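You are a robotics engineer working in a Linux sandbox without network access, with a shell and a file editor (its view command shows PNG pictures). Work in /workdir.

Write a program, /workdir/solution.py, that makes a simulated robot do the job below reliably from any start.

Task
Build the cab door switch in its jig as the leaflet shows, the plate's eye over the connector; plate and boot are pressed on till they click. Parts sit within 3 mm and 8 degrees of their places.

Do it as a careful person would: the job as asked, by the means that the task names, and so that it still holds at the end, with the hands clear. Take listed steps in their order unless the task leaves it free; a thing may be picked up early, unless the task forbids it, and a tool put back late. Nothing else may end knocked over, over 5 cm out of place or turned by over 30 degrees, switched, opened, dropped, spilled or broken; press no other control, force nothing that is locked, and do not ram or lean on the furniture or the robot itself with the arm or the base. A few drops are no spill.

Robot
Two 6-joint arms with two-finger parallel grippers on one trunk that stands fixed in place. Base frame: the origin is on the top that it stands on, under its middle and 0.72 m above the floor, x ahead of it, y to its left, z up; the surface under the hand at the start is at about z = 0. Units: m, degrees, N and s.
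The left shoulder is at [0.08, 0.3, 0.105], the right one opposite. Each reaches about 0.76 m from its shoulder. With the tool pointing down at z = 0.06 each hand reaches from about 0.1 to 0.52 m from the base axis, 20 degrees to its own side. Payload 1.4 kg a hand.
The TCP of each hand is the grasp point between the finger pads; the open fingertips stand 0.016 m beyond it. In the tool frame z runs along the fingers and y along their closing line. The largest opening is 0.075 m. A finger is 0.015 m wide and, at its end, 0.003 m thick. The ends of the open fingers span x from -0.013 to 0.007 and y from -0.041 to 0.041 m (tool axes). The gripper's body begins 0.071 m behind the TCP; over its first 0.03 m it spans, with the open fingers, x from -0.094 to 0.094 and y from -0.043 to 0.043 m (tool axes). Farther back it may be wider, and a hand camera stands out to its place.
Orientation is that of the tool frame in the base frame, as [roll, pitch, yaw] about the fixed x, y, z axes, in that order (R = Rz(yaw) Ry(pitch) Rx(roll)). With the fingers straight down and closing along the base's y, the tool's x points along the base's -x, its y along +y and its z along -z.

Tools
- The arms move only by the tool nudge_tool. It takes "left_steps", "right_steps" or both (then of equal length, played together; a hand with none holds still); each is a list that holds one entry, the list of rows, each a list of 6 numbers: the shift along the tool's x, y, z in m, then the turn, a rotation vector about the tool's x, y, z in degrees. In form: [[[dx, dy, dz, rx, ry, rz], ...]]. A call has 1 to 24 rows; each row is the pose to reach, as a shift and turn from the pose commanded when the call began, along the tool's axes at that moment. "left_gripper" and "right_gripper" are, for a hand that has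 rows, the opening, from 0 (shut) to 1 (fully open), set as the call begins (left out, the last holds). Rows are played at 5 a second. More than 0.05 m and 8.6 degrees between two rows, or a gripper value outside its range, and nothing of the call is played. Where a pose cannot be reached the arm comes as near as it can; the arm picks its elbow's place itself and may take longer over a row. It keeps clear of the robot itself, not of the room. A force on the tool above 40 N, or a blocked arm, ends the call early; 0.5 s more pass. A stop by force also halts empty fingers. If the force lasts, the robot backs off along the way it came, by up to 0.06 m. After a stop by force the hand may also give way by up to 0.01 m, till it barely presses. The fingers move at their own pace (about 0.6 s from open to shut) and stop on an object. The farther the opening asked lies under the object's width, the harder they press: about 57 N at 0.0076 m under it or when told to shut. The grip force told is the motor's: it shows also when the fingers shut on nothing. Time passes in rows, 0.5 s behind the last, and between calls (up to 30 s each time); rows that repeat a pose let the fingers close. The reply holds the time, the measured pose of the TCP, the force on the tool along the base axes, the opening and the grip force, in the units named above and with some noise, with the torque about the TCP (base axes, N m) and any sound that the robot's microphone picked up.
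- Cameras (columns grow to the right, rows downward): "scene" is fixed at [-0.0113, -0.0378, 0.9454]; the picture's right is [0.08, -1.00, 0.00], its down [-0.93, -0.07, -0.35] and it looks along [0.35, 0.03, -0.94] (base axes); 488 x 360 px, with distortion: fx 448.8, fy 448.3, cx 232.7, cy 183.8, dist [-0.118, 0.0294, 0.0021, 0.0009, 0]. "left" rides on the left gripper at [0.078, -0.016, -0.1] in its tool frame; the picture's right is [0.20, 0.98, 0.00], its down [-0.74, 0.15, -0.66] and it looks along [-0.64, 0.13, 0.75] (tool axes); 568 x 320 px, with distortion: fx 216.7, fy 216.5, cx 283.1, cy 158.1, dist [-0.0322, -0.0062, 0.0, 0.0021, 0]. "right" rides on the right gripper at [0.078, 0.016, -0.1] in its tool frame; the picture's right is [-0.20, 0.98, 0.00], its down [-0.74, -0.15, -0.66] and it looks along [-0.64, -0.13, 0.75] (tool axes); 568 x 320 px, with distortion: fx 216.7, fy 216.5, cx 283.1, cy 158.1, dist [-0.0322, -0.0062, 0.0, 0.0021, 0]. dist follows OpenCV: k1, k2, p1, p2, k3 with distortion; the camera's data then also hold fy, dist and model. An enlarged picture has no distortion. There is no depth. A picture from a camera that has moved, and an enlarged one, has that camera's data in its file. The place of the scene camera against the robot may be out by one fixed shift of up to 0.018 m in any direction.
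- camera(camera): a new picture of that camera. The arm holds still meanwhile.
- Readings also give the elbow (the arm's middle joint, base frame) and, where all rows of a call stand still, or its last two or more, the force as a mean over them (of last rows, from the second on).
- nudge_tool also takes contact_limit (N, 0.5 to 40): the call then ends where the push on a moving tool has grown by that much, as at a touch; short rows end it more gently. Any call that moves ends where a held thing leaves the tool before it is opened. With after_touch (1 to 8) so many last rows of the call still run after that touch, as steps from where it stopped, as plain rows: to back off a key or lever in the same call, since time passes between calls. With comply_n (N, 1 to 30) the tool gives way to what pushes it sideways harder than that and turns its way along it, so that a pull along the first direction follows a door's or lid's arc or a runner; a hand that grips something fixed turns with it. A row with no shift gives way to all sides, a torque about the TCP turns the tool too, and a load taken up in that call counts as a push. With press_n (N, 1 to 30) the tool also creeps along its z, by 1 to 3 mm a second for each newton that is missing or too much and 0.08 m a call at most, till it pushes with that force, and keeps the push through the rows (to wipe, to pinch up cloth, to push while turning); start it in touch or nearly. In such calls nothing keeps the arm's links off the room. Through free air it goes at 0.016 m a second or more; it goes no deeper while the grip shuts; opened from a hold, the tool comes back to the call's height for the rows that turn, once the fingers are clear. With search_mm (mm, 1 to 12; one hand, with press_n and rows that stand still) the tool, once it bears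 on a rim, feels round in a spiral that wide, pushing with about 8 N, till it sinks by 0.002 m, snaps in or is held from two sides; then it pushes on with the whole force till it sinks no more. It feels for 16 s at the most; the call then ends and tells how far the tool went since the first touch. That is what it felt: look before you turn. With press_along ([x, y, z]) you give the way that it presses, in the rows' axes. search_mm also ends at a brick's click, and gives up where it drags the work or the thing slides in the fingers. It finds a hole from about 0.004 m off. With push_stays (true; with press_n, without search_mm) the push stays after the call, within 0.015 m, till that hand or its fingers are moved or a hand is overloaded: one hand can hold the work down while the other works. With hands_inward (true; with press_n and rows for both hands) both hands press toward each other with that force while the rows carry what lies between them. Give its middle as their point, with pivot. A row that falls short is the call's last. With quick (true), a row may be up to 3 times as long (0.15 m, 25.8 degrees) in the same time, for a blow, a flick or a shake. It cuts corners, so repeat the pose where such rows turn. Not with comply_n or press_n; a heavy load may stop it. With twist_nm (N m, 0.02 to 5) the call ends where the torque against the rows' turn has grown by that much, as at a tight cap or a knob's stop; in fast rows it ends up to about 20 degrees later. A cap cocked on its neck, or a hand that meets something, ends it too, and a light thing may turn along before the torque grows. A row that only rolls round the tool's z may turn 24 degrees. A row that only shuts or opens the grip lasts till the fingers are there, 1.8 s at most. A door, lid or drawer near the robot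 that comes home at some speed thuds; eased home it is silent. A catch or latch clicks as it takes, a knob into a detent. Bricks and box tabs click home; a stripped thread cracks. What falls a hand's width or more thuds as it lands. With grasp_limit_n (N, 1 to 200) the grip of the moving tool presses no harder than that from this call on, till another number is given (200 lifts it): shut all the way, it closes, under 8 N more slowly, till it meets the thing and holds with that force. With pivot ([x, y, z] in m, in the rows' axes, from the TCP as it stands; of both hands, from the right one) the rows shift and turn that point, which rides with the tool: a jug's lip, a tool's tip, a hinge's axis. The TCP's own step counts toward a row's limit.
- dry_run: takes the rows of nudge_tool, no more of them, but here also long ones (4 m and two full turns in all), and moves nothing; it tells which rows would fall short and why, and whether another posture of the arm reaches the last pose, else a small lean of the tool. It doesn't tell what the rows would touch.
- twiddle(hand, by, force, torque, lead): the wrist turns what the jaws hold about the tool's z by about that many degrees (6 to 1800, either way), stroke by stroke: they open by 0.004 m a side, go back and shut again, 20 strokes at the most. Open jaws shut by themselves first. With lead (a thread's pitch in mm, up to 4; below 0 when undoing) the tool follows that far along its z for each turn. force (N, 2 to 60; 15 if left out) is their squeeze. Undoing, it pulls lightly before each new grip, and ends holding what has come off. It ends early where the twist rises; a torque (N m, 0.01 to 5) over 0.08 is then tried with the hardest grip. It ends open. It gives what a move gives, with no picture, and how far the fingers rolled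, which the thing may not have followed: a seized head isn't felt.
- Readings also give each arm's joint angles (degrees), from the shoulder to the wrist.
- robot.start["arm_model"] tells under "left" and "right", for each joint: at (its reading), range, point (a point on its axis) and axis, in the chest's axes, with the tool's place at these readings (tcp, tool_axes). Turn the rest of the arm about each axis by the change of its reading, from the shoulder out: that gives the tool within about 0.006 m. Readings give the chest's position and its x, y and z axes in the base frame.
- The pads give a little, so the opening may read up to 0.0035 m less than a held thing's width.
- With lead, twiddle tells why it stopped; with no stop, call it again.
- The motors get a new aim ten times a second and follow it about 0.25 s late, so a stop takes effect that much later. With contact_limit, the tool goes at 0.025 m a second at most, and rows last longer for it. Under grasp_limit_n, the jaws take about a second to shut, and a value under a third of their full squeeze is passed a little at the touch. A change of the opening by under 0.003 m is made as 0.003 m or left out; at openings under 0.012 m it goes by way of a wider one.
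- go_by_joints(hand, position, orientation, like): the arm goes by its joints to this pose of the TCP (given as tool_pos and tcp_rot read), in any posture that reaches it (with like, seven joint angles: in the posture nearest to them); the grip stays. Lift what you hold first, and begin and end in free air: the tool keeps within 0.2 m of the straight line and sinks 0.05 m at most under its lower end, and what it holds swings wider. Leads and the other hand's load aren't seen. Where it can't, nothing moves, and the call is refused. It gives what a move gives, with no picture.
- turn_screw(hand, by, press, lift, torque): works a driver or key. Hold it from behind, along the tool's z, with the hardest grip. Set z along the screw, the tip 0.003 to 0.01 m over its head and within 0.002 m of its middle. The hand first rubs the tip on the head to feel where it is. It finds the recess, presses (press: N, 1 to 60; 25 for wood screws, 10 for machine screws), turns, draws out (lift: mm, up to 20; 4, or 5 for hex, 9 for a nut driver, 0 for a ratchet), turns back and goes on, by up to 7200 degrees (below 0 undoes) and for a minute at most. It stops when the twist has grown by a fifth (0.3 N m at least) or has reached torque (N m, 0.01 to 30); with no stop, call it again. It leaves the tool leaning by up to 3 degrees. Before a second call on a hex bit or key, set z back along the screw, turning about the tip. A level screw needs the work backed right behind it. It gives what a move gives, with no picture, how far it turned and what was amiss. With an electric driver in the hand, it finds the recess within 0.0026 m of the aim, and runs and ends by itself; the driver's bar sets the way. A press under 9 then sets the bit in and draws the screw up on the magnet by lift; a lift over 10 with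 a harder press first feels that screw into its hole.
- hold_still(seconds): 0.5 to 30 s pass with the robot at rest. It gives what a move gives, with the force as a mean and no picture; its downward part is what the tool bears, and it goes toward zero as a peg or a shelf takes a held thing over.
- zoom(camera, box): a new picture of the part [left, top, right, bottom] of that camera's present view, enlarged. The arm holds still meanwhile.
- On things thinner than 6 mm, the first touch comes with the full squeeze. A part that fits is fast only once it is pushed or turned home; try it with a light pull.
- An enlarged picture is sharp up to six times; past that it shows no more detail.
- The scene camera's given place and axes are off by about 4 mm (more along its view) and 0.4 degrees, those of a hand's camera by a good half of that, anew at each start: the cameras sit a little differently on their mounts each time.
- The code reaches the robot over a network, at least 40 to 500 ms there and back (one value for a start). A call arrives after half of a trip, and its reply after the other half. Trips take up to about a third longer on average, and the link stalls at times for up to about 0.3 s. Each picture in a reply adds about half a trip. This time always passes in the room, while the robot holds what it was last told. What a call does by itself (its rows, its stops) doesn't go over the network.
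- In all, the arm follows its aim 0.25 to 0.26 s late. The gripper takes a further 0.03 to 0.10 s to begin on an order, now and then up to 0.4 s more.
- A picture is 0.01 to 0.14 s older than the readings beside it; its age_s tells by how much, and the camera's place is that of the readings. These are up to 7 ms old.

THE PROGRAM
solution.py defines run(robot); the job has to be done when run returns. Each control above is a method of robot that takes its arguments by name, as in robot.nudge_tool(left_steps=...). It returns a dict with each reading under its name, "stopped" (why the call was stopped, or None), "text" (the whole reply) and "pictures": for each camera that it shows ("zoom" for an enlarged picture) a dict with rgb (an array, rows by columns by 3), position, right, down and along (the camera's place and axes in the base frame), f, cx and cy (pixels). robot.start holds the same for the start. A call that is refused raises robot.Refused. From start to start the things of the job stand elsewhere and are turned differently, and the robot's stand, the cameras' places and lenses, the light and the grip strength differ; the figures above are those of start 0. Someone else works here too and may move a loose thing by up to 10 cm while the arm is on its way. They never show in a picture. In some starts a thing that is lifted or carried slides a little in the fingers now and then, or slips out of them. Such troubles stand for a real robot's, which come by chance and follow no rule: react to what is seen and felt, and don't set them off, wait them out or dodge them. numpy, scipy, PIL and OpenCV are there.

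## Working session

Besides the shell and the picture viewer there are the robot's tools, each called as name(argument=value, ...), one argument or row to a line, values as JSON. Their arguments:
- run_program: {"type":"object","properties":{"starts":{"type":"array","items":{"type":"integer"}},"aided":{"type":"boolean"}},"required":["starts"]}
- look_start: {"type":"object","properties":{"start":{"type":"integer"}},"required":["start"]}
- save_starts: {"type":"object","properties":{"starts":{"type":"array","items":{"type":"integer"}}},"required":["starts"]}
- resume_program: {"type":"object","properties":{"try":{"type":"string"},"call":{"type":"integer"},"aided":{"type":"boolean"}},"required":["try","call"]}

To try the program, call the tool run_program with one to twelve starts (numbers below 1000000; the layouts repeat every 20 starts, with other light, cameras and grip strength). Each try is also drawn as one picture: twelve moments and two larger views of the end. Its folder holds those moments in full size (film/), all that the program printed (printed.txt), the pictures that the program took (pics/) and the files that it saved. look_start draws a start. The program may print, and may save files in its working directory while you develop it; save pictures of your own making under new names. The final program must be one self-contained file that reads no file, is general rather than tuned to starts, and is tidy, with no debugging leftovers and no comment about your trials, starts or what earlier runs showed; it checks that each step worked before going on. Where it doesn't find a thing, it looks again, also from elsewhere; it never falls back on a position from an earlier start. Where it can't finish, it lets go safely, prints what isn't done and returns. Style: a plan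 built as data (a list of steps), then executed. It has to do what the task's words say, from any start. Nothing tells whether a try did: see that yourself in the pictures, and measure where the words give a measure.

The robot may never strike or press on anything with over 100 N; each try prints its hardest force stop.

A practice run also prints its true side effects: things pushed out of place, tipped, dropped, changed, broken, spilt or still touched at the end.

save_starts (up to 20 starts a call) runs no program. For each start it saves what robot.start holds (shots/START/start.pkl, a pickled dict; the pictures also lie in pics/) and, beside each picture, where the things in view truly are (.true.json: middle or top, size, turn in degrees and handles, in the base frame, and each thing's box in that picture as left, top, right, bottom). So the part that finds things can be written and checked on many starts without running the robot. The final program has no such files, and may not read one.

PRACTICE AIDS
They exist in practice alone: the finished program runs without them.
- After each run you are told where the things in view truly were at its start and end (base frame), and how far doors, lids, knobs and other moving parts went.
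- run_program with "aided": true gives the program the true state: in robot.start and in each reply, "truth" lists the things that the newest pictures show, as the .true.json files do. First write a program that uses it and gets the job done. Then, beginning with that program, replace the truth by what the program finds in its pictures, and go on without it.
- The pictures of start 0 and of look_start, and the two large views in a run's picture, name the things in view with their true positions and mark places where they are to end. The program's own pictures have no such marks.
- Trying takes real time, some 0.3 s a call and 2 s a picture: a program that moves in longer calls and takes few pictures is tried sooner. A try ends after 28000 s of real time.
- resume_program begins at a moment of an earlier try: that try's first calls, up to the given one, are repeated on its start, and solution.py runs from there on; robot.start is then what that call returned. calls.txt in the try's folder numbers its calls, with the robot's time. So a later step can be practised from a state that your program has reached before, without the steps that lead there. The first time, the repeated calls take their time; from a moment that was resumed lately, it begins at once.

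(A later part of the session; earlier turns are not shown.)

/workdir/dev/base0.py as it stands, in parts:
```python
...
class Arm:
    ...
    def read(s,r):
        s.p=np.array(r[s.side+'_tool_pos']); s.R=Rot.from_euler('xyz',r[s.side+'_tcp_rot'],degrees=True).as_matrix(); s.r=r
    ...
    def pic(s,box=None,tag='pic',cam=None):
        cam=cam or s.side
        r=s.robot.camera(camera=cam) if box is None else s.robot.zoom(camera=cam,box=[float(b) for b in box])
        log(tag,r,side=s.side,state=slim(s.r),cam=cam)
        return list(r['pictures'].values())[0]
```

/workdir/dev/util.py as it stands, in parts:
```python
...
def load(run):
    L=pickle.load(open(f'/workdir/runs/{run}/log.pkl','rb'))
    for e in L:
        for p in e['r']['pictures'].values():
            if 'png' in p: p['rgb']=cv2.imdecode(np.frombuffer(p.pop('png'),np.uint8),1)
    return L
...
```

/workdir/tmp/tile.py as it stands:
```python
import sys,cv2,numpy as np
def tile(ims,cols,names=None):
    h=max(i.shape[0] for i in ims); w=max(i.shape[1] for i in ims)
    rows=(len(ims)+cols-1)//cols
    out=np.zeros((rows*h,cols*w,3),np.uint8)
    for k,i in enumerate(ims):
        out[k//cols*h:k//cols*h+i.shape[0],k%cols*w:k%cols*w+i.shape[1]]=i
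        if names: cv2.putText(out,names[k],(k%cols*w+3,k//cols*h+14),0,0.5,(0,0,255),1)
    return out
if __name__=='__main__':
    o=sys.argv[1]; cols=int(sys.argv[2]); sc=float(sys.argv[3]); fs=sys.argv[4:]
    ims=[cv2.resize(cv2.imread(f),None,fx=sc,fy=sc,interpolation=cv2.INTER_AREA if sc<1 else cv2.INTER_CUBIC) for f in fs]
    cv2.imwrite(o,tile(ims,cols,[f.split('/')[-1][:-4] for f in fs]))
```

```bash
cd /workdir; cat src/c_fit.py dev/lib.py dev/util.py dev/dims.py
```

```text
# ---------------------------------------------------------------- pictures and edge fitting

class View:
    """A picture with its camera's pose (x right, y down, z along the view)."""

    def __init__(self, picture, camera):
        self.rgb = np.ascontiguousarray(picture["rgb"][:, :, :3])
        self.f, self.centre = picture["f"], np.array([picture["cx"], picture["cy"]])
        self.size = np.array(self.rgb.shape[1::-1])
        self.camera = camera
        self.blockers = []
        self.tone = np.log(self.rgb.astype(np.float32) + 20)
        self.blurs = {}

    @property
    def eye(self):
        return self.camera[:3, 3]

    def project(self, points):
        p = (np.asarray(points) - self.eye) @ self.camera[:3, :3]
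        return self.centre + self.f * p[..., :2] / np.maximum(p[..., 2:], 1e-3)

    def rays(self, pixels):
        p = (np.atleast_2d(pixels) - self.centre) / self.f
        return unit(np.c_[p, np.ones(len(p))] @ self.camera[:3, :3].T)

    def on_level(self, pixels, z):
        """Where the pixels' rays meet the level plane at height z."""
        rays = self.rays(pixels)
        return self.eye + rays * (z - self.eye[2]) / np.minimum(rays[:, 2:], -1e-3)

    def inside(self, pixels, margin=3):
        return np.all((pixels > margin) & (pixels < self.size - 1 - margin), axis=-1)

    def open_to(self, points):
        """Which points are in the picture with nothing known in front of them."""
        seen = self.inside(self.project(points))
        for shape, T, grow in self.blockers:
            back = inv(T)
            seen[seen] = ~shape.hides(apply(back, self.eye), apply(back, points[seen]), grow)
        return seen

    def scale(self, point):
        """Pixels per metre at a point."""
        return self.f / max((point - self.eye) @ self.camera[:3, 2], 0.02)

    def sample(self, pixels, blur=0.8):
        if blur not in self.blurs:
            self.blurs[blur] = cv2.GaussianBlur(self.tone, (0, 0), blur)
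        flat = np.asarray(pixels, np.float32).reshape(len(pixels), -1, 2)
        tones = cv2.remap(self.blurs[blur], flat, None, cv2.INTER_LINEAR, borderMode=cv2.BORDER_REPLICATE)
        return tones.reshape(np.shape(pixels)[:-1] + (3,))

    def edges_of(self, shape, T):
        """The shape's visible edge points: indices, places, pixels and normals in the picture."""
        eye = apply(inv(T), self.eye)
        points, tangents, seen = shape.outline(eye)
        seen[seen] = ~shape.hides(eye, points[seen])
        index = np.flatnonzero(seen)
        index = index[self.open_to(apply(T, points[index]))]
        places = apply(T, points[index])
        pixels = self.project(places)
        along = unit(self.project(places + 1e-4 * tangents[index] @ T[:3, :3].T) - pixels)
        return index, places, pixels, along[:, ::-1] * [1, -1]

    def steps(self, pixels, normals, reach, keep=4):
        """Offsets and strengths of the clearest steps in tone along each normal."""
        blur = 0.8 if reach < 10 else 1.5
        offsets = np.arange(-np.ceil(reach) - 2, np.ceil(reach) + 3)
        along = normals[:, ::-1] * [1, -1]
        line = pixels[:, None] + offsets[:, None] * normals[:, None]
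        lanes = [self.sample(line + k * blur * along[:, None], blur) for k in (-2, 0, 2)]
        tones = sum(lanes) / 3
        across = np.linalg.norm(tones[:, 2:] - tones[:, :-2], axis=2) * blur
        sideways = np.linalg.norm(lanes[2] - lanes[0], axis=2)[:, 1:-1] / 2
        before, mid, after = across[:, :-2], across[:, 1:-1], across[:, 2:]
        peak = (mid > before) & (mid >= after) & (mid > 1.5 * sideways[:, 1:-1]) & (mid > 0.035)
        where = offsets[2:-2] + 0.5 * (before - after) / np.minimum(before - 2 * mid + after, -1e-9)
        strength = np.where(peak, mid, 0)
        best = np.argsort(-strength, axis=1)[:, :keep]
        return np.take_along_axis(where, best, 1), np.take_along_axis(strength, best, 1)


@dataclass
class Fit:
    pose: np.ndarray
    score: float = 0.0
    seen: int = 0
    information: np.ndarray = field(default_factory=lambda: np.zeros((6, 6)))


def match(where, strength, offset, width):
    """For each edge point the likeliest step near its present offset, and a weight for it."""
    likely = np.minimum(strength / 0.25, 1) ** 0.7 * np.exp(-0.5 * ((where - offset[:, None]) / width) ** 2)
    best = likely.argmax(axis=1)[:, None]
    return np.take_along_axis(where, best, 1)[:, 0], np.take_along_axis(likely, best, 1)[:, 0]


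def fit_shape(shape, views, guess, spread, reaches=(4, 2, 1, 0.6), prior=None):
    """Fits a shape's edges to the views.

    spread says how far each of the six coordinates may stray from the prior (the guess if none
    is given), or is a 6 x 6 information matrix. reaches are the search widths in mm, round by
    round. The score is the share of edge points that found a step in the picture.
    """
    prior = guess if prior is None else prior
    hold = spread if np.ndim(spread) == 2 else np.diag(1 / np.square(spread))
    T, result = guess, Fit(guess)
    for reach in reaches:
        parts = []
        for view in views:
            _, places, pixels, normals = view.edges_of(shape, T)
            if len(places) < 8:
                continue
            scale = view.scale(T[:3, 3])
            p = (places - view.eye) @ view.camera[:3, :3]
            depth = -(normals * p[:, :2]).sum(axis=1) / p[:, 2]
            push = view.f / p[:, 2:] * np.c_[normals, depth] @ view.camera[:3, :3].T
            width = max(reach * MM * scale, 2.0)
            parts.append((np.c_[push, np.cross(places - T[:3, 3], push)], width, scale,
                          *view.steps(pixels, normals, width)))
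        if not parts:
            return Fit(guess)
        step, off = np.zeros(6), difference(T, prior)
        for narrow in (0.6, 0.45, 0.35):
            information, pull = np.zeros((6, 6)), np.zeros(6)
            for J, width, scale, where, strength in parts:
                target, weight = match(where, strength, J @ step, narrow * width)
                weight = weight / (3 * max(narrow * width, 0.2 * MM * scale)) ** 2
                information += J.T @ (J * weight[:, None])
                pull += J.T @ (weight * target)
            step = np.linalg.solve(information + hold, pull - hold @ off)
        T = moved(T, step)
        hits = np.concatenate([
            ((np.abs(where - (J @ step)[:, None]) < max(0.3 * MM * scale, 0.9)) & (strength > 0.05)).any(axis=1)
            for J, width, scale, where, strength in parts])
        result = Fit(T, float(hits.mean()), len(hits), information)
    return result

import glob,sys
sys.path.insert(0,'/workdir/dev')
from util import *
for f in sorted(glob.glob('/workdir/src/[a-y]_*.py')):
    exec(compile(open(f).read(),f,'exec'))
def campose(p):
    R=np.c_[p['right'],p['down'],p['along']]
    u,_,v=np.linalg.svd(R)
    return pose(p['position'],u@v)
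def toolpose(r,side):
    return pose(r[side+'_tool_pos'],Rotation.from_euler('xyz',r[side+'_tcp_rot'],degrees=True).as_matrix())
def draw(view,items,sc=1,crop=None):
    im=cv2.resize(view.rgb[:,:,::-1],None,fx=sc,fy=sc,interpolation=cv2.INTER_CUBIC)
    for k,(shape,T) in enumerate(items):
        _,_,px,n=view.edges_of(shape,T)
        for p in px: cv2.circle(im,tuple(int(round(c*16)) for c in (p+0.5)*sc-0.5),10,[(0,0,255),(255,0,255),(0,255,255),(0,255,0),(255,255,0),(0,128,255)][k%6],-1,cv2.LINE_AA,4)
    return im
import pickle,cv2,numpy as np,sys
sys.path.insert(0,'/workdir/tmp')
from tile import tile
def load(run):
    L=pickle.load(open(f'/workdir/runs/{run}/log.pkl','rb'))
    for e in L:
        for p in e['r']['pictures'].values():
            if 'png' in p: p['rgb']=cv2.imdecode(np.frombuffer(p.pop('png'),np.uint8),1)
    return L
def pic(e): return list(e['r']['pictures'].values())[0]
exec(open('/workdir/dev/lib.py').read())
class Fixed(Shape):
    """shape whose sample counts are replayed, so that indices stay the same when dims change"""
    tape=None; rec=None
    def shares(self,length):
        if Fixed.tape is not None: return Fixed.tape.pop(0)
        n=Shape.shares(self,length); Fixed.rec.append(n); return n
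    def solid(self,c):
        if Fixed.tape is None: Shape.solid(self,c)
def build(fn,d,tape=None):
    Fixed.tape=None if tape is None else list(tape); Fixed.rec=[]
    s=fn(Fixed,**d); return s,Fixed.rec
def calibrate(fn,dims,free,groups,reach=0.8,rounds=3,spread=None,verbose=True):
    """groups: list of [views, T]; returns dims"""
    dims=dict(dims)
    for it in range(rounds):
        shape,tape=build(fn,dims)
        data=[]
        for g,(views,T) in enumerate(groups):
            for v in views:
                idx,pl,px,n=v.edges_of(shape,T)
                if len(idx)<8: continue
                sc=v.scale(T[:3,3]); w=max(reach*MM*sc,2)
                t,wt=match(*v.steps(px,n,w),np.zeros(len(px)),w*0.5)
                ok=wt>0.1
                data.append((g,v,idx[ok],px[ok]+n[ok]*t[ok,None],n[ok],np.sqrt(wt[ok])/sc/MM))
        nf=len(free)
        cache={}
        def res(x):
            key=tuple(x[:nf])
            if key not in cache: cache[key]=build(fn,{**dims,**dict(zip(free,x[:nf]))},tape)[0]
            s=cache[key]; out=[]
            Ts=[moved(T,x[nf+6*g:nf+6*g+6]*[MM,MM,MM,DEG,DEG,DEG]) for g,(_,T) in enumerate(groups)]
            for g,v,idx,tg,n,w in data:
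                p=s.outline(apply(inv(Ts[g]),v.eye))[0][idx]
                out.append(((v.project(apply(Ts[g],p))-tg)*n).sum(1)*w)
            out.append((x[:nf]-x0[:nf])*0.05)
            sp=np.array(spread if spread is not None else [50]*6)
            out.append((x[nf:].reshape(-1,6)/sp).ravel()*0.1)
            return np.concatenate(out)
        x0=np.r_[[dims[k] for k in free],np.zeros(6*len(groups))]
        s=least_squares(res,x0,loss='soft_l1',f_scale=0.1,max_nfev=8,diff_step=None)
        dims.update(dict(zip(free,[float(round(a,3)) for a in s.x[:nf]])))
        for g in range(len(groups)): groups[g][1]=moved(groups[g][1],s.x[nf+6*g:nf+6*g+6]*[MM,MM,MM,DEG,DEG,DEG])
        if verbose and it==rounds-1: print({k:round(v,2) for k,v in dims.items()},'mad',np.median(np.abs(s.fun)).round(3))
    return dims
def jig_fn(S,bx=60,by=36,bz=9.4,sx=51.56,sy=27.2,sz=12.7,sr=4.2,gx=31.7,gy=23.95,gz=23.4,px=23.9,py=15.75,ox=2.3,c=1.5,cz=2,kx=8,ky=10,kz=20):
    s=S(2.5)
    s.block((-bx,bx),(-by,by),(0,bz))
    for a in (-1,1):
        for b in (-1,1):
            s.ring(sr,sz,a*sx,b*sy); s.ring(sr,bz,a*sx,b*sy); s.post([(sr,bz),(sr,sz)],a*sx,b*sy)
    out=rectangle((ox-gx,ox+gx),(-gy,gy))
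    s.loop(out,gz); s.loop(out,bz)
    for x,y in out: s.line((x,y,bz),(x,y,gz))
    s.loop(rectangle((ox-px,ox+px),(-py,py)),gz)
    s.loop(rectangle((ox-px+c,ox+px-c),(-py+c,py-c)),gz-cz)
    s.block((ox-gx,ox-px),(-gy,gy),(bz,gz),False); s.block((ox+px,ox+gx),(-gy,gy),(bz,gz),False)
    s.block((ox-gx,ox+gx),(-gy,-py),(bz,gz),False); s.block((ox-gx,ox+gx),(py,gy),(bz,gz),False)
    for b in (-1,1):
        s.line((ox+px-c,b*ky,kz),(ox+kx,b*ky,kz),(ox+kx,b*(py-c),kz))
    return s
import inspect
def defaults(fn): return {k:p.default for k,p in inspect.signature(fn).parameters.items() if k!='S'}
def housing_fn(S,hx=14,hy=14,hz=36,cx=30,cy=9,c0=2,c1=20,r0=8.5,r1=10,ch=1.5,w=1.5):
    s=S(1.5)
    s.block((-hx,hx),(-hy,hy),(0,hz)); s.block((hx,cx),(-cy,cy),(c0,c1))
    s.ring(r1,hz); s.ring(r0,hz-ch)
    s.line((cx,-cy+w,c0+w),(cx,cy-w,c0+w),(cx,cy-w,c1-w),(cx,-cy+w,c1-w),(cx,-cy+w,c0+w))
    return s
def plate_fn(S,x0=-16,x1=15,hy=16,ex=42,er=11,hr=3,t=1.5,cr=8.5,ci=6.5,cz=6.5,ct=7.5,cm=5,ta=-9,tb=9,ty=17.4,tz=-9):
    s=S(1.2)
    a=np.arctan2(hy,x1-ex)-np.arccos(er/np.hypot(hy,x1-ex))
    tx,tyy=ex+er*np.cos(a),er*np.sin(a)
    for z in (0,t):
        s.line((tx,tyy,z),(x1,hy,z),(x0,hy,z),(x0,-hy,z),(x1,-hy,z),(tx,-tyy,z))
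        s.ring(er,z,ex,0,(-a/DEG,a/DEG))
    b=np.linspace(-a,a,9)
    s.solid([(x,y,z) for z in (0,t) for x,y in [(x0,hy),(x0,-hy),(x1,hy),(x1,-hy)]+list(zip(ex+er*np.cos(b),er*np.sin(b)))])
    s.ring(hr,t,ex); s.ring(ci,cz); s.ring(ct,cz); s.ring(cr,t)
    s.lathe([(cr,t),(cr,cm),(ct,cz)])
    for k in (-1,1):
        s.line((ta,k*ty,0),(ta,k*ty,tz),(tb,k*ty,tz),(tb,k*ty,0))
        s.block((ta,tb),(k*(ty-1),k*ty),(tz,0),False)
    return s
def plunger_fn(S,pr=4.2,z1=6,z2=9,fr=8,sr=6,z5=31,rr=4):
    s=S(1.0)
    s.lathe([(pr,0),(pr,z1)]); s.lathe([(fr,z1),(fr,z2)])
    s.lathe([(sr,z2)]+[(sr-rr+rr*np.cos(a),z5-rr+rr*np.sin(a)) for a in np.array([0,22,45,68,90])*DEG])
    s.ring(fr,z2,slopes=((1,0),(0,-1)))
    return s
def boot_fn(S,r0=13,z1=7,r2=11,z2=9,r3=12,z3=11.2,r4=9.3,z4=14,r5=10.3,z5=16.3,r6=8,z6=21,r7=6,z7=22):
    s=S(1.0)
    s.lathe([(r0,0),(r0,z1),(r2,z2)]); s.lathe([(r2,z2),(r3,z3),(r4,z4)]); s.lathe([(r4,z4),(r5,z5),(r6,z6),(r7,z7)])
    return s
def spring_fn(S,r=6.8,h=24.5,z0=0.3):
    s=S(1.0); s.lathe([(r,z0),(r,h)]); return s
def finger_fn(S,sg=1,xb=7,tz=16,xa=-4,t0=2.5,kz=-4,t1=6,xk=7.5,bz=-50,t2=18,xc=9,sl=1.25,yi=0.0,yb=1.0,pz=9,px=-13):
    s=S(1.0)
    s.line((xb,0,tz),(xb,sg*t0,tz),(xk,sg*t1,kz),(xc,sg*t2,bz),faces=(Z,-Z))
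    s.line((xb,0,tz),(xa,0,tz),(px,sg*yi,pz),(px-sl*(pz-bz)*0.5,sg*yb,(pz+bz)/2),faces=(X*0+Y*sg,-Y*sg*0+unit(np.array([-1,0,1.2]))))
    s.line((xb,0,tz),(xk,sg*yi,kz),(xc,sg*yb,bz),faces=(Z,-Z))
    return s
```

```bash
cd /workdir; cat dev/base0.py dev/e3.py tmp/f1.py tmp/j4.py tmp/k1.py tmp/tile.py
```

```text
import numpy as np, cv2, pickle, time
from scipy.spatial.transform import Rotation as Rot, Slerp
def down(head,pitch=0,roll=0):
    # head: direction (deg) in which the camera looks; pitch>0 swings the fingertips forward
    return (Rot.from_euler('z',head,degrees=True)*Rot.from_euler('y',-pitch,degrees=True)*Rot.from_euler('x',roll,degrees=True)).as_matrix()@np.diag([-1.,1,-1])
def proj(p,X):
    d=np.asarray(X,float)-p['position']
    x,y=d@p['right']/(d@p['along']),d@p['down']/(d@p['along'])
    k=p.get('dist',[0]*5); r2=x*x+y*y
    s=1+k[0]*r2+k[1]*r2*r2
    return p['cx']+p['f']*x*s, p['cy']+p['f']*y*s
LOG=[]
def slim(r):
    o={k:v for k,v in r.items() if k!='pictures'}
    o['pictures']={c:dict(p) for c,p in r.get('pictures',{}).items()}
    return o
def log(tag,r,**k):
    LOG.append(dict(tag=tag,r=slim(r),**k))
def save():
    for e in LOG:
        for p in e['r']['pictures'].values():
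            if 'rgb' in p:
                p['png']=cv2.imencode('.png',p.pop('rgb'))[1].tobytes()
    pickle.dump(LOG,open('log.pkl','wb'))
class Arm:
    def __init__(s,robot,side):
        s.robot=robot; s.side=side; s.read(robot.start); s.cp,s.cR=s.p.copy(),s.R.copy()
    def read(s,r):
        s.p=np.array(r[s.side+'_tool_pos']); s.R=Rot.from_euler('xyz',r[s.side+'_tcp_rot'],degrees=True).as_matrix(); s.r=r
    def rows(s,p,R,step=0.035,astep=8):
        dp=s.cR.T@(np.array(p)-s.cp); rv=Rot.from_matrix(s.cR.T@R).as_rotvec(degrees=True)
        n=int(max(1,np.ceil(np.linalg.norm(dp)/step),np.ceil(np.linalg.norm(rv)/astep)))
        return [list(np.r_[dp,rv]*(i+1)/n) for i in range(n)]
    def play(s,rows,tag='move',**k):
        r=s.robot.nudge_tool(**{s.side+'_steps':[[[float(x) for x in w] for w in rows]]},**k)
        l=np.array(rows[-1]); s.cp=s.cp+s.cR@l[:3]; s.cR=s.cR@Rot.from_rotvec(l[3:],degrees=True).as_matrix()
        s.read(r); log(tag,r,side=s.side,cp=s.cp.copy(),cR=s.cR.copy(),rows=rows,k=k)
        print(tag,s.side,'t',r['clock'],'cmd',s.cp.round(4),'err mm',((s.p-s.cp)*1000).round(1),'deg',Rot.from_matrix(s.R@s.cR.T).as_rotvec(degrees=True).round(1),'F',r[s.side+'_contact_force'],'q',r[s.side+'_joint angles'],r['stopped'])
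        return r
    def go(s,p,R,hold=0,step=0.035,**k):
        rows=s.rows(p,R,step)
        while len(rows)+hold>24:
            s.play(rows[:min(24,len(rows)-1)],**k); rows=s.rows(p,R,step)
        return s.play(rows+[rows[-1]]*hold,**k)
    def pic(s,box=None,tag='pic',cam=None):
        cam=cam or s.side
        r=s.robot.camera(camera=cam) if box is None else s.robot.zoom(camera=cam,box=[float(b) for b in box])
        log(tag,r,side=s.side,state=slim(s.r),cam=cam)
        return list(r['pictures'].values())[0]
U=[0,1,3,4,5,6]
def fk(m,q):
    T=np.eye(4)
    for j,a in zip(U,q):
        R=turn(unit(np.array(m['axis'][j]))*(a-m['at'][j]*DEG)); p=np.array(m['point'][j])+[0,0,0.105]
        T=T@pose(p-R@p,R)
    u,_,v=np.linalg.svd(np.array(m['tool_axes']).T)
    return T@pose(np.array(m['tcp'])+[0,0,0.105],u@v)
S=np.array([MM]*3+[DEG]*3)
def run(robot):
    log('start',robot.start)
    a=Arm(robot,'right'); m=robot.start['arm_model']['right']
    def ik(T): return least_squares(lambda q:difference(fk(m,q),T)/S,np.array(a.r['right_joint angles'])[U]*DEG).x
    a.go([0.27,-0.297,0.12],down(0))
    a.go([0.24,-0.15,0.12],down(40))
    T=pose([0.21,0.02,0.09],down(70))
    r=robot.go_by_joints(hand='right',position=[0.21,0.02,0.09],orientation=[float(x) for x in Rot.from_matrix(T[:3,:3]).as_euler('xyz',degrees=True)])
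    print(r['text']); a.read(r); a.cp,a.cR=T[:3,3],T[:3,:3]
    q0=ik(T)
    for j in range(6):
        seq=[2.0]+list(np.arange(1.6,-2.01,-0.4))+list(np.arange(-1.8,1.01,0.2))+[0]
        for k,d in enumerate(seq):
            q=q0.copy(); q[j]+=d*DEG; G=fk(m,q)
            a.go(G[:3,3],G[:3,:3],tag=f'j{j}')
            if k%3==0: a.pic([170,10,454,170],f'jig{j}')
    a.go([0.30,-0.16,0.1],down(0))
    for o in (1,0.7,0.45,0.2,0):
        a.play([[0]*6]*4,right_gripper=o); a.pic([100,60,468,267],'finger'); a.pic([284-20-o*85,90,284+20+o*85,90+(40+o*170)*320/568],'tips')
    a.play([[0]*6]*4,right_gripper=0.5)
    a.go([0.24,-0.07,0.1],down(60))
    b=Arm(robot,'left')
    b.go([0.27,0.297,0.12],down(0))
    b.go([0.25,0.14,0.12],down(-70,35))
    b.pic([0,0,568,320],'other'); 
    a.go([0.24,-0.07,0.1],down(0))
    b.pic([0,0,568,320],'other'); 
    b.go([0.25,0.297,0.12],down(0))
    b.go([0.3,0.297,0.1],down(0))
    for o in (1,0.7,0.45,0.2,0):
        b.play([[0]*6]*4,left_gripper=o); b.pic([100,60,468,267],'finger'); b.pic([284-20-o*85,90,284+20+o*85,90+(40+o*170)*320/568],'tips')
    save()
exec(open('/workdir/dev/dims.py').read())
L=load('006_start12')
ims=[]
for i in (222,228,246,252):
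    e=L[i]; p=pic(e); side=e['side']; T=toolpose(e['state'],side); v=View(p,inv(T)@campose(p)); o=e['state'][side+'_opening']
    print(i,o,p['f'],v.camera[:3,3])
    items=[]
    for sg in (1,-1):
        s=build(finger_fn,dict(sg=sg))[0]; s.edges[:,2]=Z; s.edges[:,3]=-Z
        items.append((s,pose([0,sg*o/2,0])))
    v.rgb=(255*(v.rgb/255.)**0.5).astype(np.uint8)
    ims.append(draw(v,items,1.7))
cv2.imwrite('tmp/a.png',tile(ims,2))
exec(open('/workdir/dev/dims.py').read())
L=load('005_start12')
d,Js=pickle.load(open('tmp/jig5.pkl','rb'))
K=1.032
J=pose([0.21,0.02,0.0],turn(-90*DEG*Z))
V={}
for i,e in enumerate(L):
    if e['tag']=='jig':
        C=inv(Js[i])@campose(pic(e)); C[:3,3]*=K; cam=J@C
    elif 'cam' in e and e['tag']!='full':
        V.setdefault(e['tag'],{})[i]=View(pic(e),cam)
rng=np.random.default_rng(0)
ims=[]
for n,fn,p,yaw,pitch,use in (('brown switch housing',housing_fn,[0.196,-0.159,0],81,0,None),('steel switch plate',plate_fn,[0.264,-0.014,0.014],17,14,None),('white plunger',plunger_fn,[0.309,0.071,0],0,0,(6,14)),('black rubber boot',boot_fn,[0.208,-0.081,0],0,0,(60,)),('coil spring',spring_fn,[0.3,-0.094,0],0,0,(13,50,76))):
    vs=[v for i,v in V[n].items() if i not in (use or ())]
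    dm=defaults(fn); shape=build(fn,dm)[0]; best=None
    T=pose(p,turn(yaw*DEG*Z)@turn(pitch*DEG*Y))
    sp=[0.01]*3+[10*DEG]*3 if fn is plate_fn else [0.01,0.01,0.001,0.5*DEG,0.5*DEG,10*DEG]
    for k in range(15):
        f=fit_shape(shape,vs,moved(T,np.r_[rng.normal(0,0.004,2),0,0,0,0]),sp,(6,4,3,2,1,0.6))
        if best is None or f.score>best.score: best=f
    groups=[[[v],best.pose] for v in vs] if 0 else [[vs,best.pose]]
    spread=[50]*6 if fn is plate_fn else [50,50,0.01,0.01,0.01,50]
    if fn is not plate_fn:
        groups[0][1]=pose([*best.pose[:2,3],0],turn(bearing(best.pose[:3,0])*Z))
    dm=calibrate(fn,dm,list(dm),groups,reach=1.5,rounds=3,spread=spread,verbose=False)
    dm=calibrate(fn,dm,list(dm),groups,reach=0.7,rounds=3,spread=spread)
    T=groups[0][1]; print(n,best.score,T[:3,3].round(4),Rotation.from_matrix(T[:3,:3]).as_euler('xyz',degrees=True).round(1))
    shape=build(fn,dm)[0]
    for v in (vs+vs)[:4]:
        c=v.project(apply(T,shape.corners.mean(0))); r=0.038*v.scale(T[:3,3])*(1 if fn in(plate_fn,housing_fn) else 0.55); sc=230/r
        im=draw(v,[(shape,T)],sc); ims.append(cv2.getRectSubPix(im,(460,380),tuple(float(a) for a in c*sc)))
cv2.imwrite('tmp/a.png',tile(ims,4))
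exec(open('/workdir/dev/dims.py').read())
np.set_printoptions(suppress=True,linewidth=200)
L=load('005_start12')
d,Js=pickle.load(open('tmp/jig5.pkl','rb'))
st=L[0]['r']
U=[0,1,3,4,5,6]
def fk(m,q):
    T=np.eye(4)
    for j,a in zip(U,q):
        R=turn(unit(np.array(m['axis'][j]))*(a-m['at'][j]*DEG)); p=np.array(m['point'][j])+[0,0,0.105]
        T=T@pose(p-R@p,R)
    u,_,v=np.linalg.svd(np.array(m['tool_axes']).T)
    return T@pose(np.array(m['tcp'])+[0,0,0.105],u@v)
S=[MM]*3+[DEG]*3
for side in ('right','left'):
    m=st['arm_model'][side]
    data=[]
    for i,e in enumerate(L):
        if e['tag']=='jig' and e['side']==side:
            r=e['state']; q=np.array(r[side+'_joint angles'])[U]*DEG; T=toolpose(r,side)
            C=campose(pic(e)); M=inv(T)@C
            print(i,(difference(fk(m,q),T)/S).round(2),'mount',(M[:3,3]*1000).round(1))
            q=least_squares(lambda q:difference(fk(m,q),T)/S,q).x
            data.append((q,M,inv(Js[i])@C, (least_squares(lambda q:difference(fk(m,q),pose(L[i-1]['cp'],L[i-1]['cR']))/S,q).x-q)))
    M=data[0][1]
    def res(x):
        J=pose([x[0],x[1],x[2]],turn(x[3]*Z)); out=[]
        for q,_,CJ,e in data:
            Cp=fk(m,q+x[4:10])@moved(M,x[10:16])
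            out.append(difference(inv(J@CJ)@J,inv(Cp)@J)/S*[1,1,1,3,3,3])
        return np.r_[np.concatenate(out),x[4:10]/DEG/3,x[10:16]/S/[2,2,2,.2,.2,.2],x[2]/MM/1]
    s=least_squares(res,np.r_[0.21,0.02,0,-90*DEG,np.zeros(12)])
    print(side,'jig',s.x[:3].round(4),s.x[3]/DEG,'dq',(s.x[4:10]/DEG).round(2),'mount',(s.x[10:]/S).round(2))
    print(np.c_[(s.fun[:60].reshape(-1,6)/[1,1,1,3,3,3]).round(2),(np.array([a[0] for a in data])/DEG).round(0)])
import sys,cv2,numpy as np
def tile(ims,cols,names=None):
    h=max(i.shape[0] for i in ims); w=max(i.shape[1] for i in ims)
    rows=(len(ims)+cols-1)//cols
    out=np.zeros((rows*h,cols*w,3),np.uint8)
    for k,i in enumerate(ims):
        out[k//cols*h:k//cols*h+i.shape[0],k%cols*w:k%cols*w+i.shape[1]]=i
        if names: cv2.putText(out,names[k],(k%cols*w+3,k//cols*h+14),0,0.5,(0,0,255),1)
    return out
if __name__=='__main__':
    o=sys.argv[1]; cols=int(sys.argv[2]); sc=float(sys.argv[3]); fs=sys.argv[4:]
    ims=[cv2.resize(cv2.imread(f),None,fx=sc,fy=sc,interpolation=cv2.INTER_AREA if sc<1 else cv2.INTER_CUBIC) for f in fs]
    cv2.imwrite(o,tile(ims,cols,[f.split('/')[-1][:-4] for f in fs]))
```

View /workdir/start0/pics/000_scene.png

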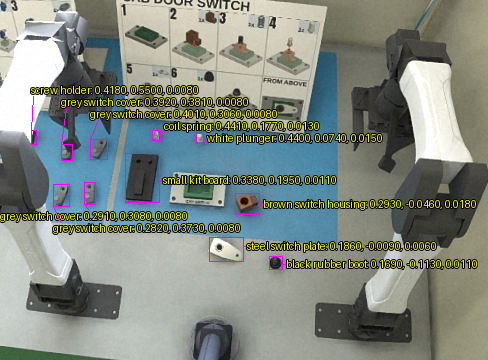

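```bash
cd /workdir; ls runs/003_start12 runs/003_start12/pics | head -60; ls runs/004_start12/pics | head -40; python3 - <<'E'
import json,glob,pickle,numpy as np
for s in range(20):
    D={}
    for f in glob.glob(f'shots/{s}/pics/*.true.json'):
        j=json.load(open(f))
        j=j if isinstance(j,list) else j.get('things',j)
        if s==0 and 'scene' in f: print(json.dumps(j)[:1200])
E
```

```text
runs/003_start12:
calls.txt
film
film.png
pics
printed.txt
solution.py

runs/003_start12/pics:
000_left.json
000_left.png
000_right.json
000_right.png
000_scene.json
000_scene.png
001_zoom.json
001_zoom.png
002_zoom.json
002_zoom.png
003_zoom.json
003_zoom.png
004_zoom.json
004_zoom.png
005_zoom.json
005_zoom.png
006_zoom.json
006_zoom.png
007_zoom.json
007_zoom.png
008_zoom.json
008_zoom.png
009_zoom.json
009_zoom.png
010_zoom.json
010_zoom.png
011_zoom.json
011_zoom.png
012_zoom.json
012_zoom.png
013_zoom.json
013_zoom.png
014_zoom.json
014_zoom.png
000_left.json
000_left.png
000_right.json
000_right.png
000_scene.json
000_scene.png
004_right.json
004_right.png
007_right.json
007_right.png
008_zoom.json
008_zoom.png
010_right.json
010_right.png
011_zoom.json
011_zoom.png
013_right.json
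013_right.png
014_zoom.json
014_zoom.png
017_right.json
017_right.png
018_zoom.json
018_zoom.png
020_right.json
020_right.png
021_zoom.json
021_zoom.png
022_scene.json
022_scene.png
024_right.json
024_right.png
026_right.json
026_right.png
[{"name": "brown switch housing", "centre": [0.293, -0.046, 0.018], "size": [0.044, 0.028, 0.036], "yaw": -62.0, "tilt": 0, "foot_top_z": [0.0, 0.036], "box": [235, 193, 259, 214]}, {"name": "coil spring", "centre": [0.441, 0.177, 0.013], "size": [0.014, 0.014, 0.025], "yaw": -111.0, "tilt": 0, "foot_top_z": [0.0, 0.025], "box": [152, 130, 160, 140]}, {"name": "white plunger", "centre": [0.44, 0.074, 0.015], "size": [0.016, 0.016, 0.031], "yaw": -130.0, "tilt": 0, "foot_top_z": [0.0, 0.031], "box": [196, 133, 203, 143]}, {"name": "steel switch plate", "centre": [0.186, -0.009, 0.006], "size": [0.069, 0.035, 0.016], "yaw": -108.0, "tilt": 12, "foot_top_z": [-0.009, 0.021], "box": [209, 237, 243, 261]}, {"name": "black rubber boot", "centre": [0.169, -0.113, 0.011], "size": [0.026, 0.026, 0.022], "yaw": -22.0, "tilt": 0, "foot_top_z": [0.0, 0.022], "box": [269, 256, 282, 269]}, {"name": "boot tip", "centre": [0.388, 0.31, 0.018], "handles": [[0.388, 0.31, 0.02]], "moves": "slides", "axis": [0.0, 0.0, -1.0], "now": 0.0, "shut_open": [0.0, 0.004]}, {"name": "grey switch cover", "centre": [0.401, 0.306, 0.008], "size": [0.05, 0.022, 0.015], "yaw": -16.0, "tilt": 0, "foot_top_z": [0.0, 0
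```

```bash
cd /workdir; python3 tmp/tile.py tmp/a.png 4 0.9 runs/003_start12/pics/0{01,02,03,04,05,06,07,08,09,10,11,12}_zoom.png; python3 - <<'E'
import json,glob,pickle,numpy as np
N=['brown switch housing','coil spring','white plunger','steel switch plate','black rubber boot','small kit board']
for s in range(20):
    D={}
    for f in glob.glob(f'shots/{s}/pics/*.true.json'):
        for t in json.load(open(f)): D[t['name']]=t
    st=pickle.load(open(f'shots/{s}/start.pkl','rb'))
    print(s,' | '.join((f"{n.split()[-1][:5]} {D[n]['centre'][0]:.2f},{D[n]['centre'][1]:.2f}"+(f" {D[n]['yaw']:.0f}" if n in (N[0],N[3]) else '') if n in D else '--') for n in N), 'cam',np.round(st['pictures']['scene']['position'],2))
E
```

```text
Traceback (most recent call last):
  File "<stdin>", line 6, in <module>
TypeError: string indices must be integers, not 'str'
```

View /workdir/tmp/a.png

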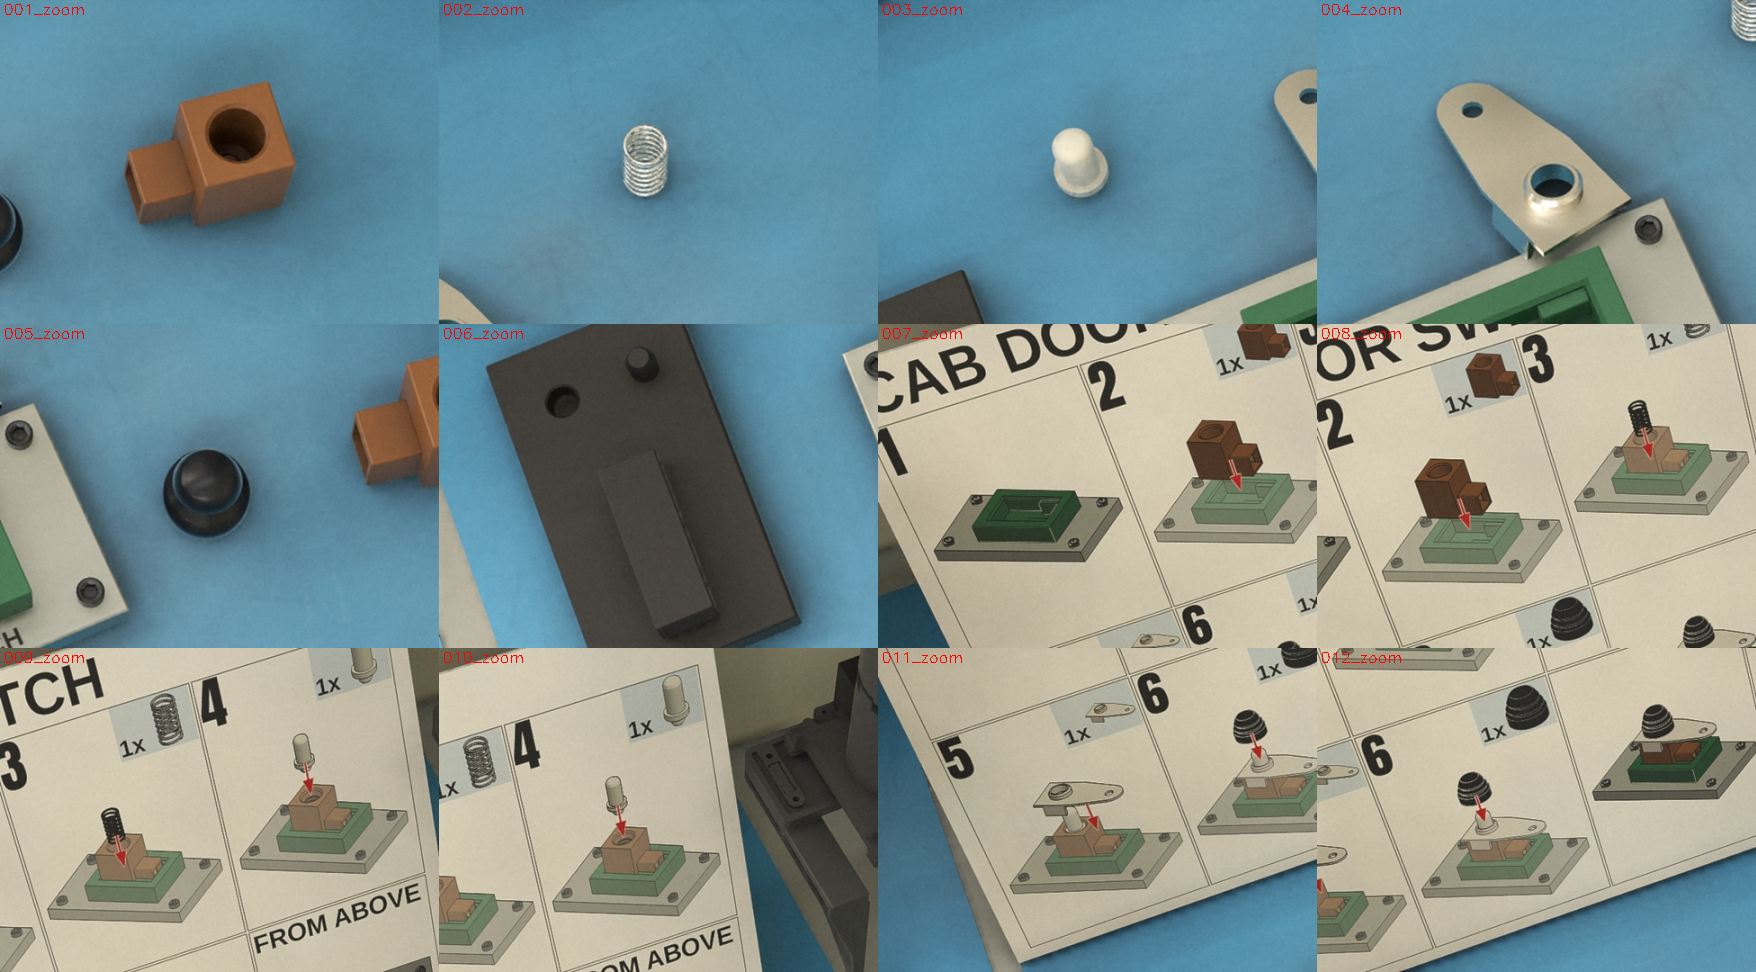

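```bash
cd /workdir; ls shots/3/pics; python3 - <<'E'
import json,glob,pickle,numpy as np
N=['brown switch housing','coil spring','white plunger','steel switch plate','black rubber boot','small kit board']
for s in range(20):
    D={}
    for f in glob.glob(f'shots/{s}/pics/*.true.json'):
        j=json.load(open(f))
        if isinstance(j,dict): j=[v for v in j.values() if isinstance(v,list)][0] if any(isinstance(v,list) for v in j.values()) else []
        for t in j:
            if isinstance(t,dict): D[t['name']]=t
    st=pickle.load(open(f'shots/{s}/start.pkl','rb'))
    print(s,' | '.join((f"{n.split()[-1][:5]} {D[n]['centre'][0]:.2f},{D[n]['centre'][1]:.2f}"+(f" {D[n]['yaw']:.0f}" if n in (N[0],N[3]) else '') if n in D else '--') for n in N), 'cam',np.round(st['pictures']['scene']['position'],2))
print(st.keys()); print(st['arm_model']); print(st['text'])
E
```

```text
000_left.json
000_left.png
000_left.true.json
000_right.json
000_right.png
000_right.true.json
000_scene.json
000_scene.png
000_scene.true.json
0 housi 0.29,-0.05 -62 | sprin 0.44,0.18 | plung 0.44,0.07 | plate 0.19,-0.01 -108 | boot 0.17,-0.11 | board 0.34,0.20 cam [-0.01 -0.04  0.95]
1 housi 0.43,0.03 155 | sprin 0.44,0.20 | plung 0.35,-0.12 | plate 0.30,0.18 45 | boot 0.36,-0.18 | board 0.34,0.23 cam [-0.09  0.21  1.21]
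2 housi 0.19,0.21 -129 | sprin 0.29,-0.10 | plung 0.24,-0.11 | plate 0.34,0.22 -37 | boot 0.18,-0.21 | board 0.29,0.14 cam [-0.17  0.98  1.34]
3 housi 0.10,-0.16 130 | sprin 0.28,-0.19 | plung 0.19,0.05 | plate 0.26,-0.10 131 | boot 0.21,-0.00 | -- cam [-0.13  0.54  0.79]
4 housi 0.11,-0.13 14 | sprin 0.30,-0.17 | plung 0.37,-0.25 | plate 0.19,-0.08 119 | boot 0.27,-0.12 | board 0.34,0.10 cam [-0.08  0.44  0.82]
5 housi 0.37,-0.10 -93 | sprin 0.20,-0.15 | plung 0.24,-0.22 | plate 0.28,-0.03 -1 | boot 0.12,-0.13 | -- cam [-0.09  0.47  0.76]
6 housi 0.29,-0.07 -89 | sprin 0.34,0.15 | plung 0.39,0.00 | plate 0.21,0.01 92 | boot 0.38,-0.10 | board 0.34,0.20 cam [ 0.11 -0.01  0.98]
7 housi 0.35,-0.07 75 | sprin 0.29,0.11 | plung 0.17,-0.14 | plate 0.12,0.20 -90 | boot 0.08,-0.05 | board 0.17,0.18 cam [-0.33  0.46  0.63]
8 housi 0.13,-0.22 -50 | -- | plung 0.19,0.12 | plate 0.16,0.02 130 | boot 0.32,-0.30 | board 0.29,0.10 cam [ 0.08 -0.04  0.99]
9 housi 0.17,-0.10 90 | sprin 0.15,0.25 | plung 0.34,0.07 | plate 0.12,0.11 -144 | boot 0.31,0.12 | board 0.24,0.20 cam [-0.03  0.06  1.  ]
10 housi 0.17,-0.04 -173 | sprin 0.43,0.24 | plung 0.41,0.00 | plate 0.34,-0.06 -79 | boot 0.40,-0.05 | board 0.34,0.20 cam [ 0.12 -0.13  0.96]
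11 housi 0.16,-0.16 -129 | sprin 0.34,-0.05 | plung 0.28,0.19 | plate 0.23,-0.02 111 | boot 0.35,-0.12 | board 0.29,0.14 cam [-0.09 -0.04  0.95]
12 housi 0.20,-0.15 81 | sprin 0.30,-0.09 | plung 0.31,0.07 | plate 0.28,-0.01 17 | boot 0.21,-0.08 | board 0.24,0.14 cam [-0.08  0.08  0.95]
13 housi 0.19,-0.07 124 | sprin 0.28,-0.01 | plung 0.23,-0.13 | plate 0.27,0.24 113 | boot 0.29,0.06 | board 0.20,0.18 cam [-0.23  0.33  0.76]
14 housi 0.16,-0.11 60 | sprin 0.25,0.00 | plung 0.10,0.10 | plate 0.11,0.01 -147 | boot 0.23,-0.10 | board 0.24,0.14 cam [-0.19  0.61  0.57]
15 housi 0.23,0.10 -75 | sprin 0.21,0.04 | plung 0.40,0.02 | plate 0.41,-0.05 94 | boot 0.30,-0.09 | board 0.34,0.14 cam [-0.05  0.53  0.74]
16 housi 0.19,-0.14 -101 | sprin 0.24,-0.13 | plung 0.23,0.00 | plate 0.37,0.18 -131 | boot 0.38,-0.01 | board 0.34,0.12 cam [0.12 0.12 0.95]
17 housi 0.44,-0.08 110 | sprin 0.45,0.21 | plung 0.33,-0.08 | plate 0.23,0.16 63 | boot 0.24,0.04 | board 0.34,0.20 cam [ 0.12 -0.06  0.97]
18 housi 0.14,-0.03 -141 | sprin 0.25,0.26 | plung 0.31,-0.04 | plate 0.20,0.06 -158 | boot 0.27,-0.12 | board 0.29,0.20 cam [-0.11  0.71  1.06]
19 housi 0.30,0.08 7 | sprin 0.40,0.10 | plung 0.39,-0.04 | plate 0.28,0.15 -136 | boot 0.31,-0.15 | -- cam [-0.02  0.71  0.3 ]
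dict_keys(['stopped', 'text', 'clock', 'left_tool_pos', 'left_tcp_rot', 'left_contact_force', 'left_moment', 'left_opening', 'left_grasp_force', 'left_joint angles', 'left_elbow', 'right_tool_pos', 'right_tcp_rot', 'right_contact_force', 'right_moment', 'right_opening', 'right_grasp_force', 'right_joint angles', 'right_elbow', 'chest position', 'chest axes', 'pictures', 'arm_model'])
{'left': {'at': [0.44, 25.71, 0.0, 71.78, 83.53, 89.48, 0.45], 'range': [[-148.0, 173.0], [-88.0, 118.0], [0.0, 0.0], [2.0, 175.0], [-88.0, 88.0], [2.0, 178.0], [-118.0, 118.0]], 'point': [[0.06, 0.3, -0.0409], [0.08, 0.2998, 0.0], [0.08, 0.2998, 0.0], [0.1945, 0.2989, 0.2379], [0.4452, 0.297, 0.2655], [0.4834, 0.2967, 0.1908], [0.4433, 0.2967, 0.1562]], 'axis': [[0.0, 0.0, -1.0], [0.0077, 1.0, 0.0], [0.0, 0.0, 0.0], [0.0077, 1.0, 0.0], [0.0077, 1.0, 0.0], [0.9998, -0.0077, -0.0178], [0.0179, 0.0089, 0.9998]], 'slides': [False, False, False, False, False, False, False], 'tcp': [0.397, 0.2955, 0.026], 'tool_axes': [[-0.9998, -0.0001, 0.0179], [-0.0003, 1.0, -0.0089], [-0.0179, -0.0089, -0.9998]]}, 'right': {'at': [0.38, 26.24, 0.0, 71.92, 82.95, 89.69, 0.59], 'range': [[-148.0, 173.0], [-88.0, 118.0], [0.0, 0.0], [2.0, 175.0], [-88.0, 88.0], [2.0, 178.0], [-118.0, 118.0]], 'point': [[0.06, -0.3, -0.0409], [0.08, -0.2998, 0.0], [0.08, -0.2998, 0.0], [0.1967, -0.2991, 0.2368], [0.4477, -0.2974, 0.2615], [0.4858, -0.2971, 0.1867], [0.4456, -0.2972, 0.1522]], 'axis': [[0.0, 0.0, 1.0], [-0.0067, 1.0, 0.0], [0.0, 0.0, 0.0], [-0.0067, 1.0, 0.0], [-0.0067, 1.0, 0.0], [-0.9998, -0.0067, 0.0193], [-0.0193, 0.0053, -0.9998]], 'slides': [False, False, False, False, False, False, False], 'tcp': [0.3991, -0.2964, 0.0221], 'tool_axes': [[-0.9998, 0.0036, 0.0194], [0.0037, 1.0, 0.0053], [-0.0193, 0.0053, -0.9998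]]}}
clock: 0.0
left_tool_pos: [0.397, 0.2956, 0.131]
left_tcp_rot: [-179.5, -1.0, 180.0]
left_contact_force: [0.0, -0.4, 0.1]
left_moment: [0.03, 0.03, 0.03]
left_opening: 0.075
left_grasp_force: 0.1
left_joint angles: [0.4, 25.7, 0.0, 71.8, 83.5, 89.5, 0.4]
left_elbow: [0.1949, 0.2989, 0.3429]
right_tool_pos: [0.399, -0.2964, 0.127]
right_tcp_rot: [179.7, -1.1, 179.8]
right_contact_force: [0.5, -0.1, 1.0]
right_moment: [0.0, -0.02, 0.0]
right_opening: 0.075
right_grasp_force: 0.1
right_joint angles: [0.4, 26.2, 0.0, 71.9, 83.0, 89.7, 0.6]
right_elbow: [0.1969, -0.2988, 0.342]
chest position: [0.0, -0.0001, 0.105]
chest axes: [[1.0, 0.0, 0.0], [0.0, 1.0, 0.0], [0.0, 0.0, 1.0]]
```

```bash
cd /workdir; cat > tmp/v.py <<'E'
exec(open('/workdir/dev/dims.py').read())
L=load('006_start12')
ims=[]
for i in range(221,259):
    e=L[i]
    if e['tag'] in('finger','tips'): print(i,e['tag'],e['state'][e['side']+'_opening'],round(pic(e)['f']))
for i in (222,229,231,234):
    p=pic(L[i]); ims.append(cv2.resize((255*(p['rgb'][:,:,::-1]/255.)**0.5).astype(np.uint8),None,fx=1.6,fy=1.6,interpolation=cv2.INTER_CUBIC))
cv2.imwrite('tmp/a.png',tile(ims,2))
E
python3 tmp/v.py
```

```text
221 finger 0.075 319
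222 tips 0.075 576
224 finger 0.0529 319
225 tips 0.0529 765
227 finger 0.034 319
228 tips 0.034 1047
230 finger 0.015 319
231 tips 0.015 1644
233 finger 0.0 319
234 tips 0.0 2420
245 finger 0.075 319
246 tips 0.075 576
248 finger 0.0529 319
249 tips 0.0529 765
251 finger 0.034 319
252 tips 0.034 1047
254 finger 0.015 319
255 tips 0.015 1644
257 finger 0.0 319
258 tips 0.0 2420Traceback (most recent call last):
  File "/workdir/tmp/v.py", line 8, in <module>
    p=pic(L[i]); ims.append(cv2.resize((255*(p['rgb'][:,:,::-1]/255.)**0.5).astype(np.uint8),None,fx=1.6,fy=1.6,interpolation=cv2.INTER_CUBIC))
  File "/workdir/dev/util.py", line 10, in pic
    def pic(e): return list(e['r']['pictures'].values())[0]
                       ~~~~~~~~~~~~~~~~~~~~~~~~~~~~~~~~~^^^
IndexError: list index out of range
```

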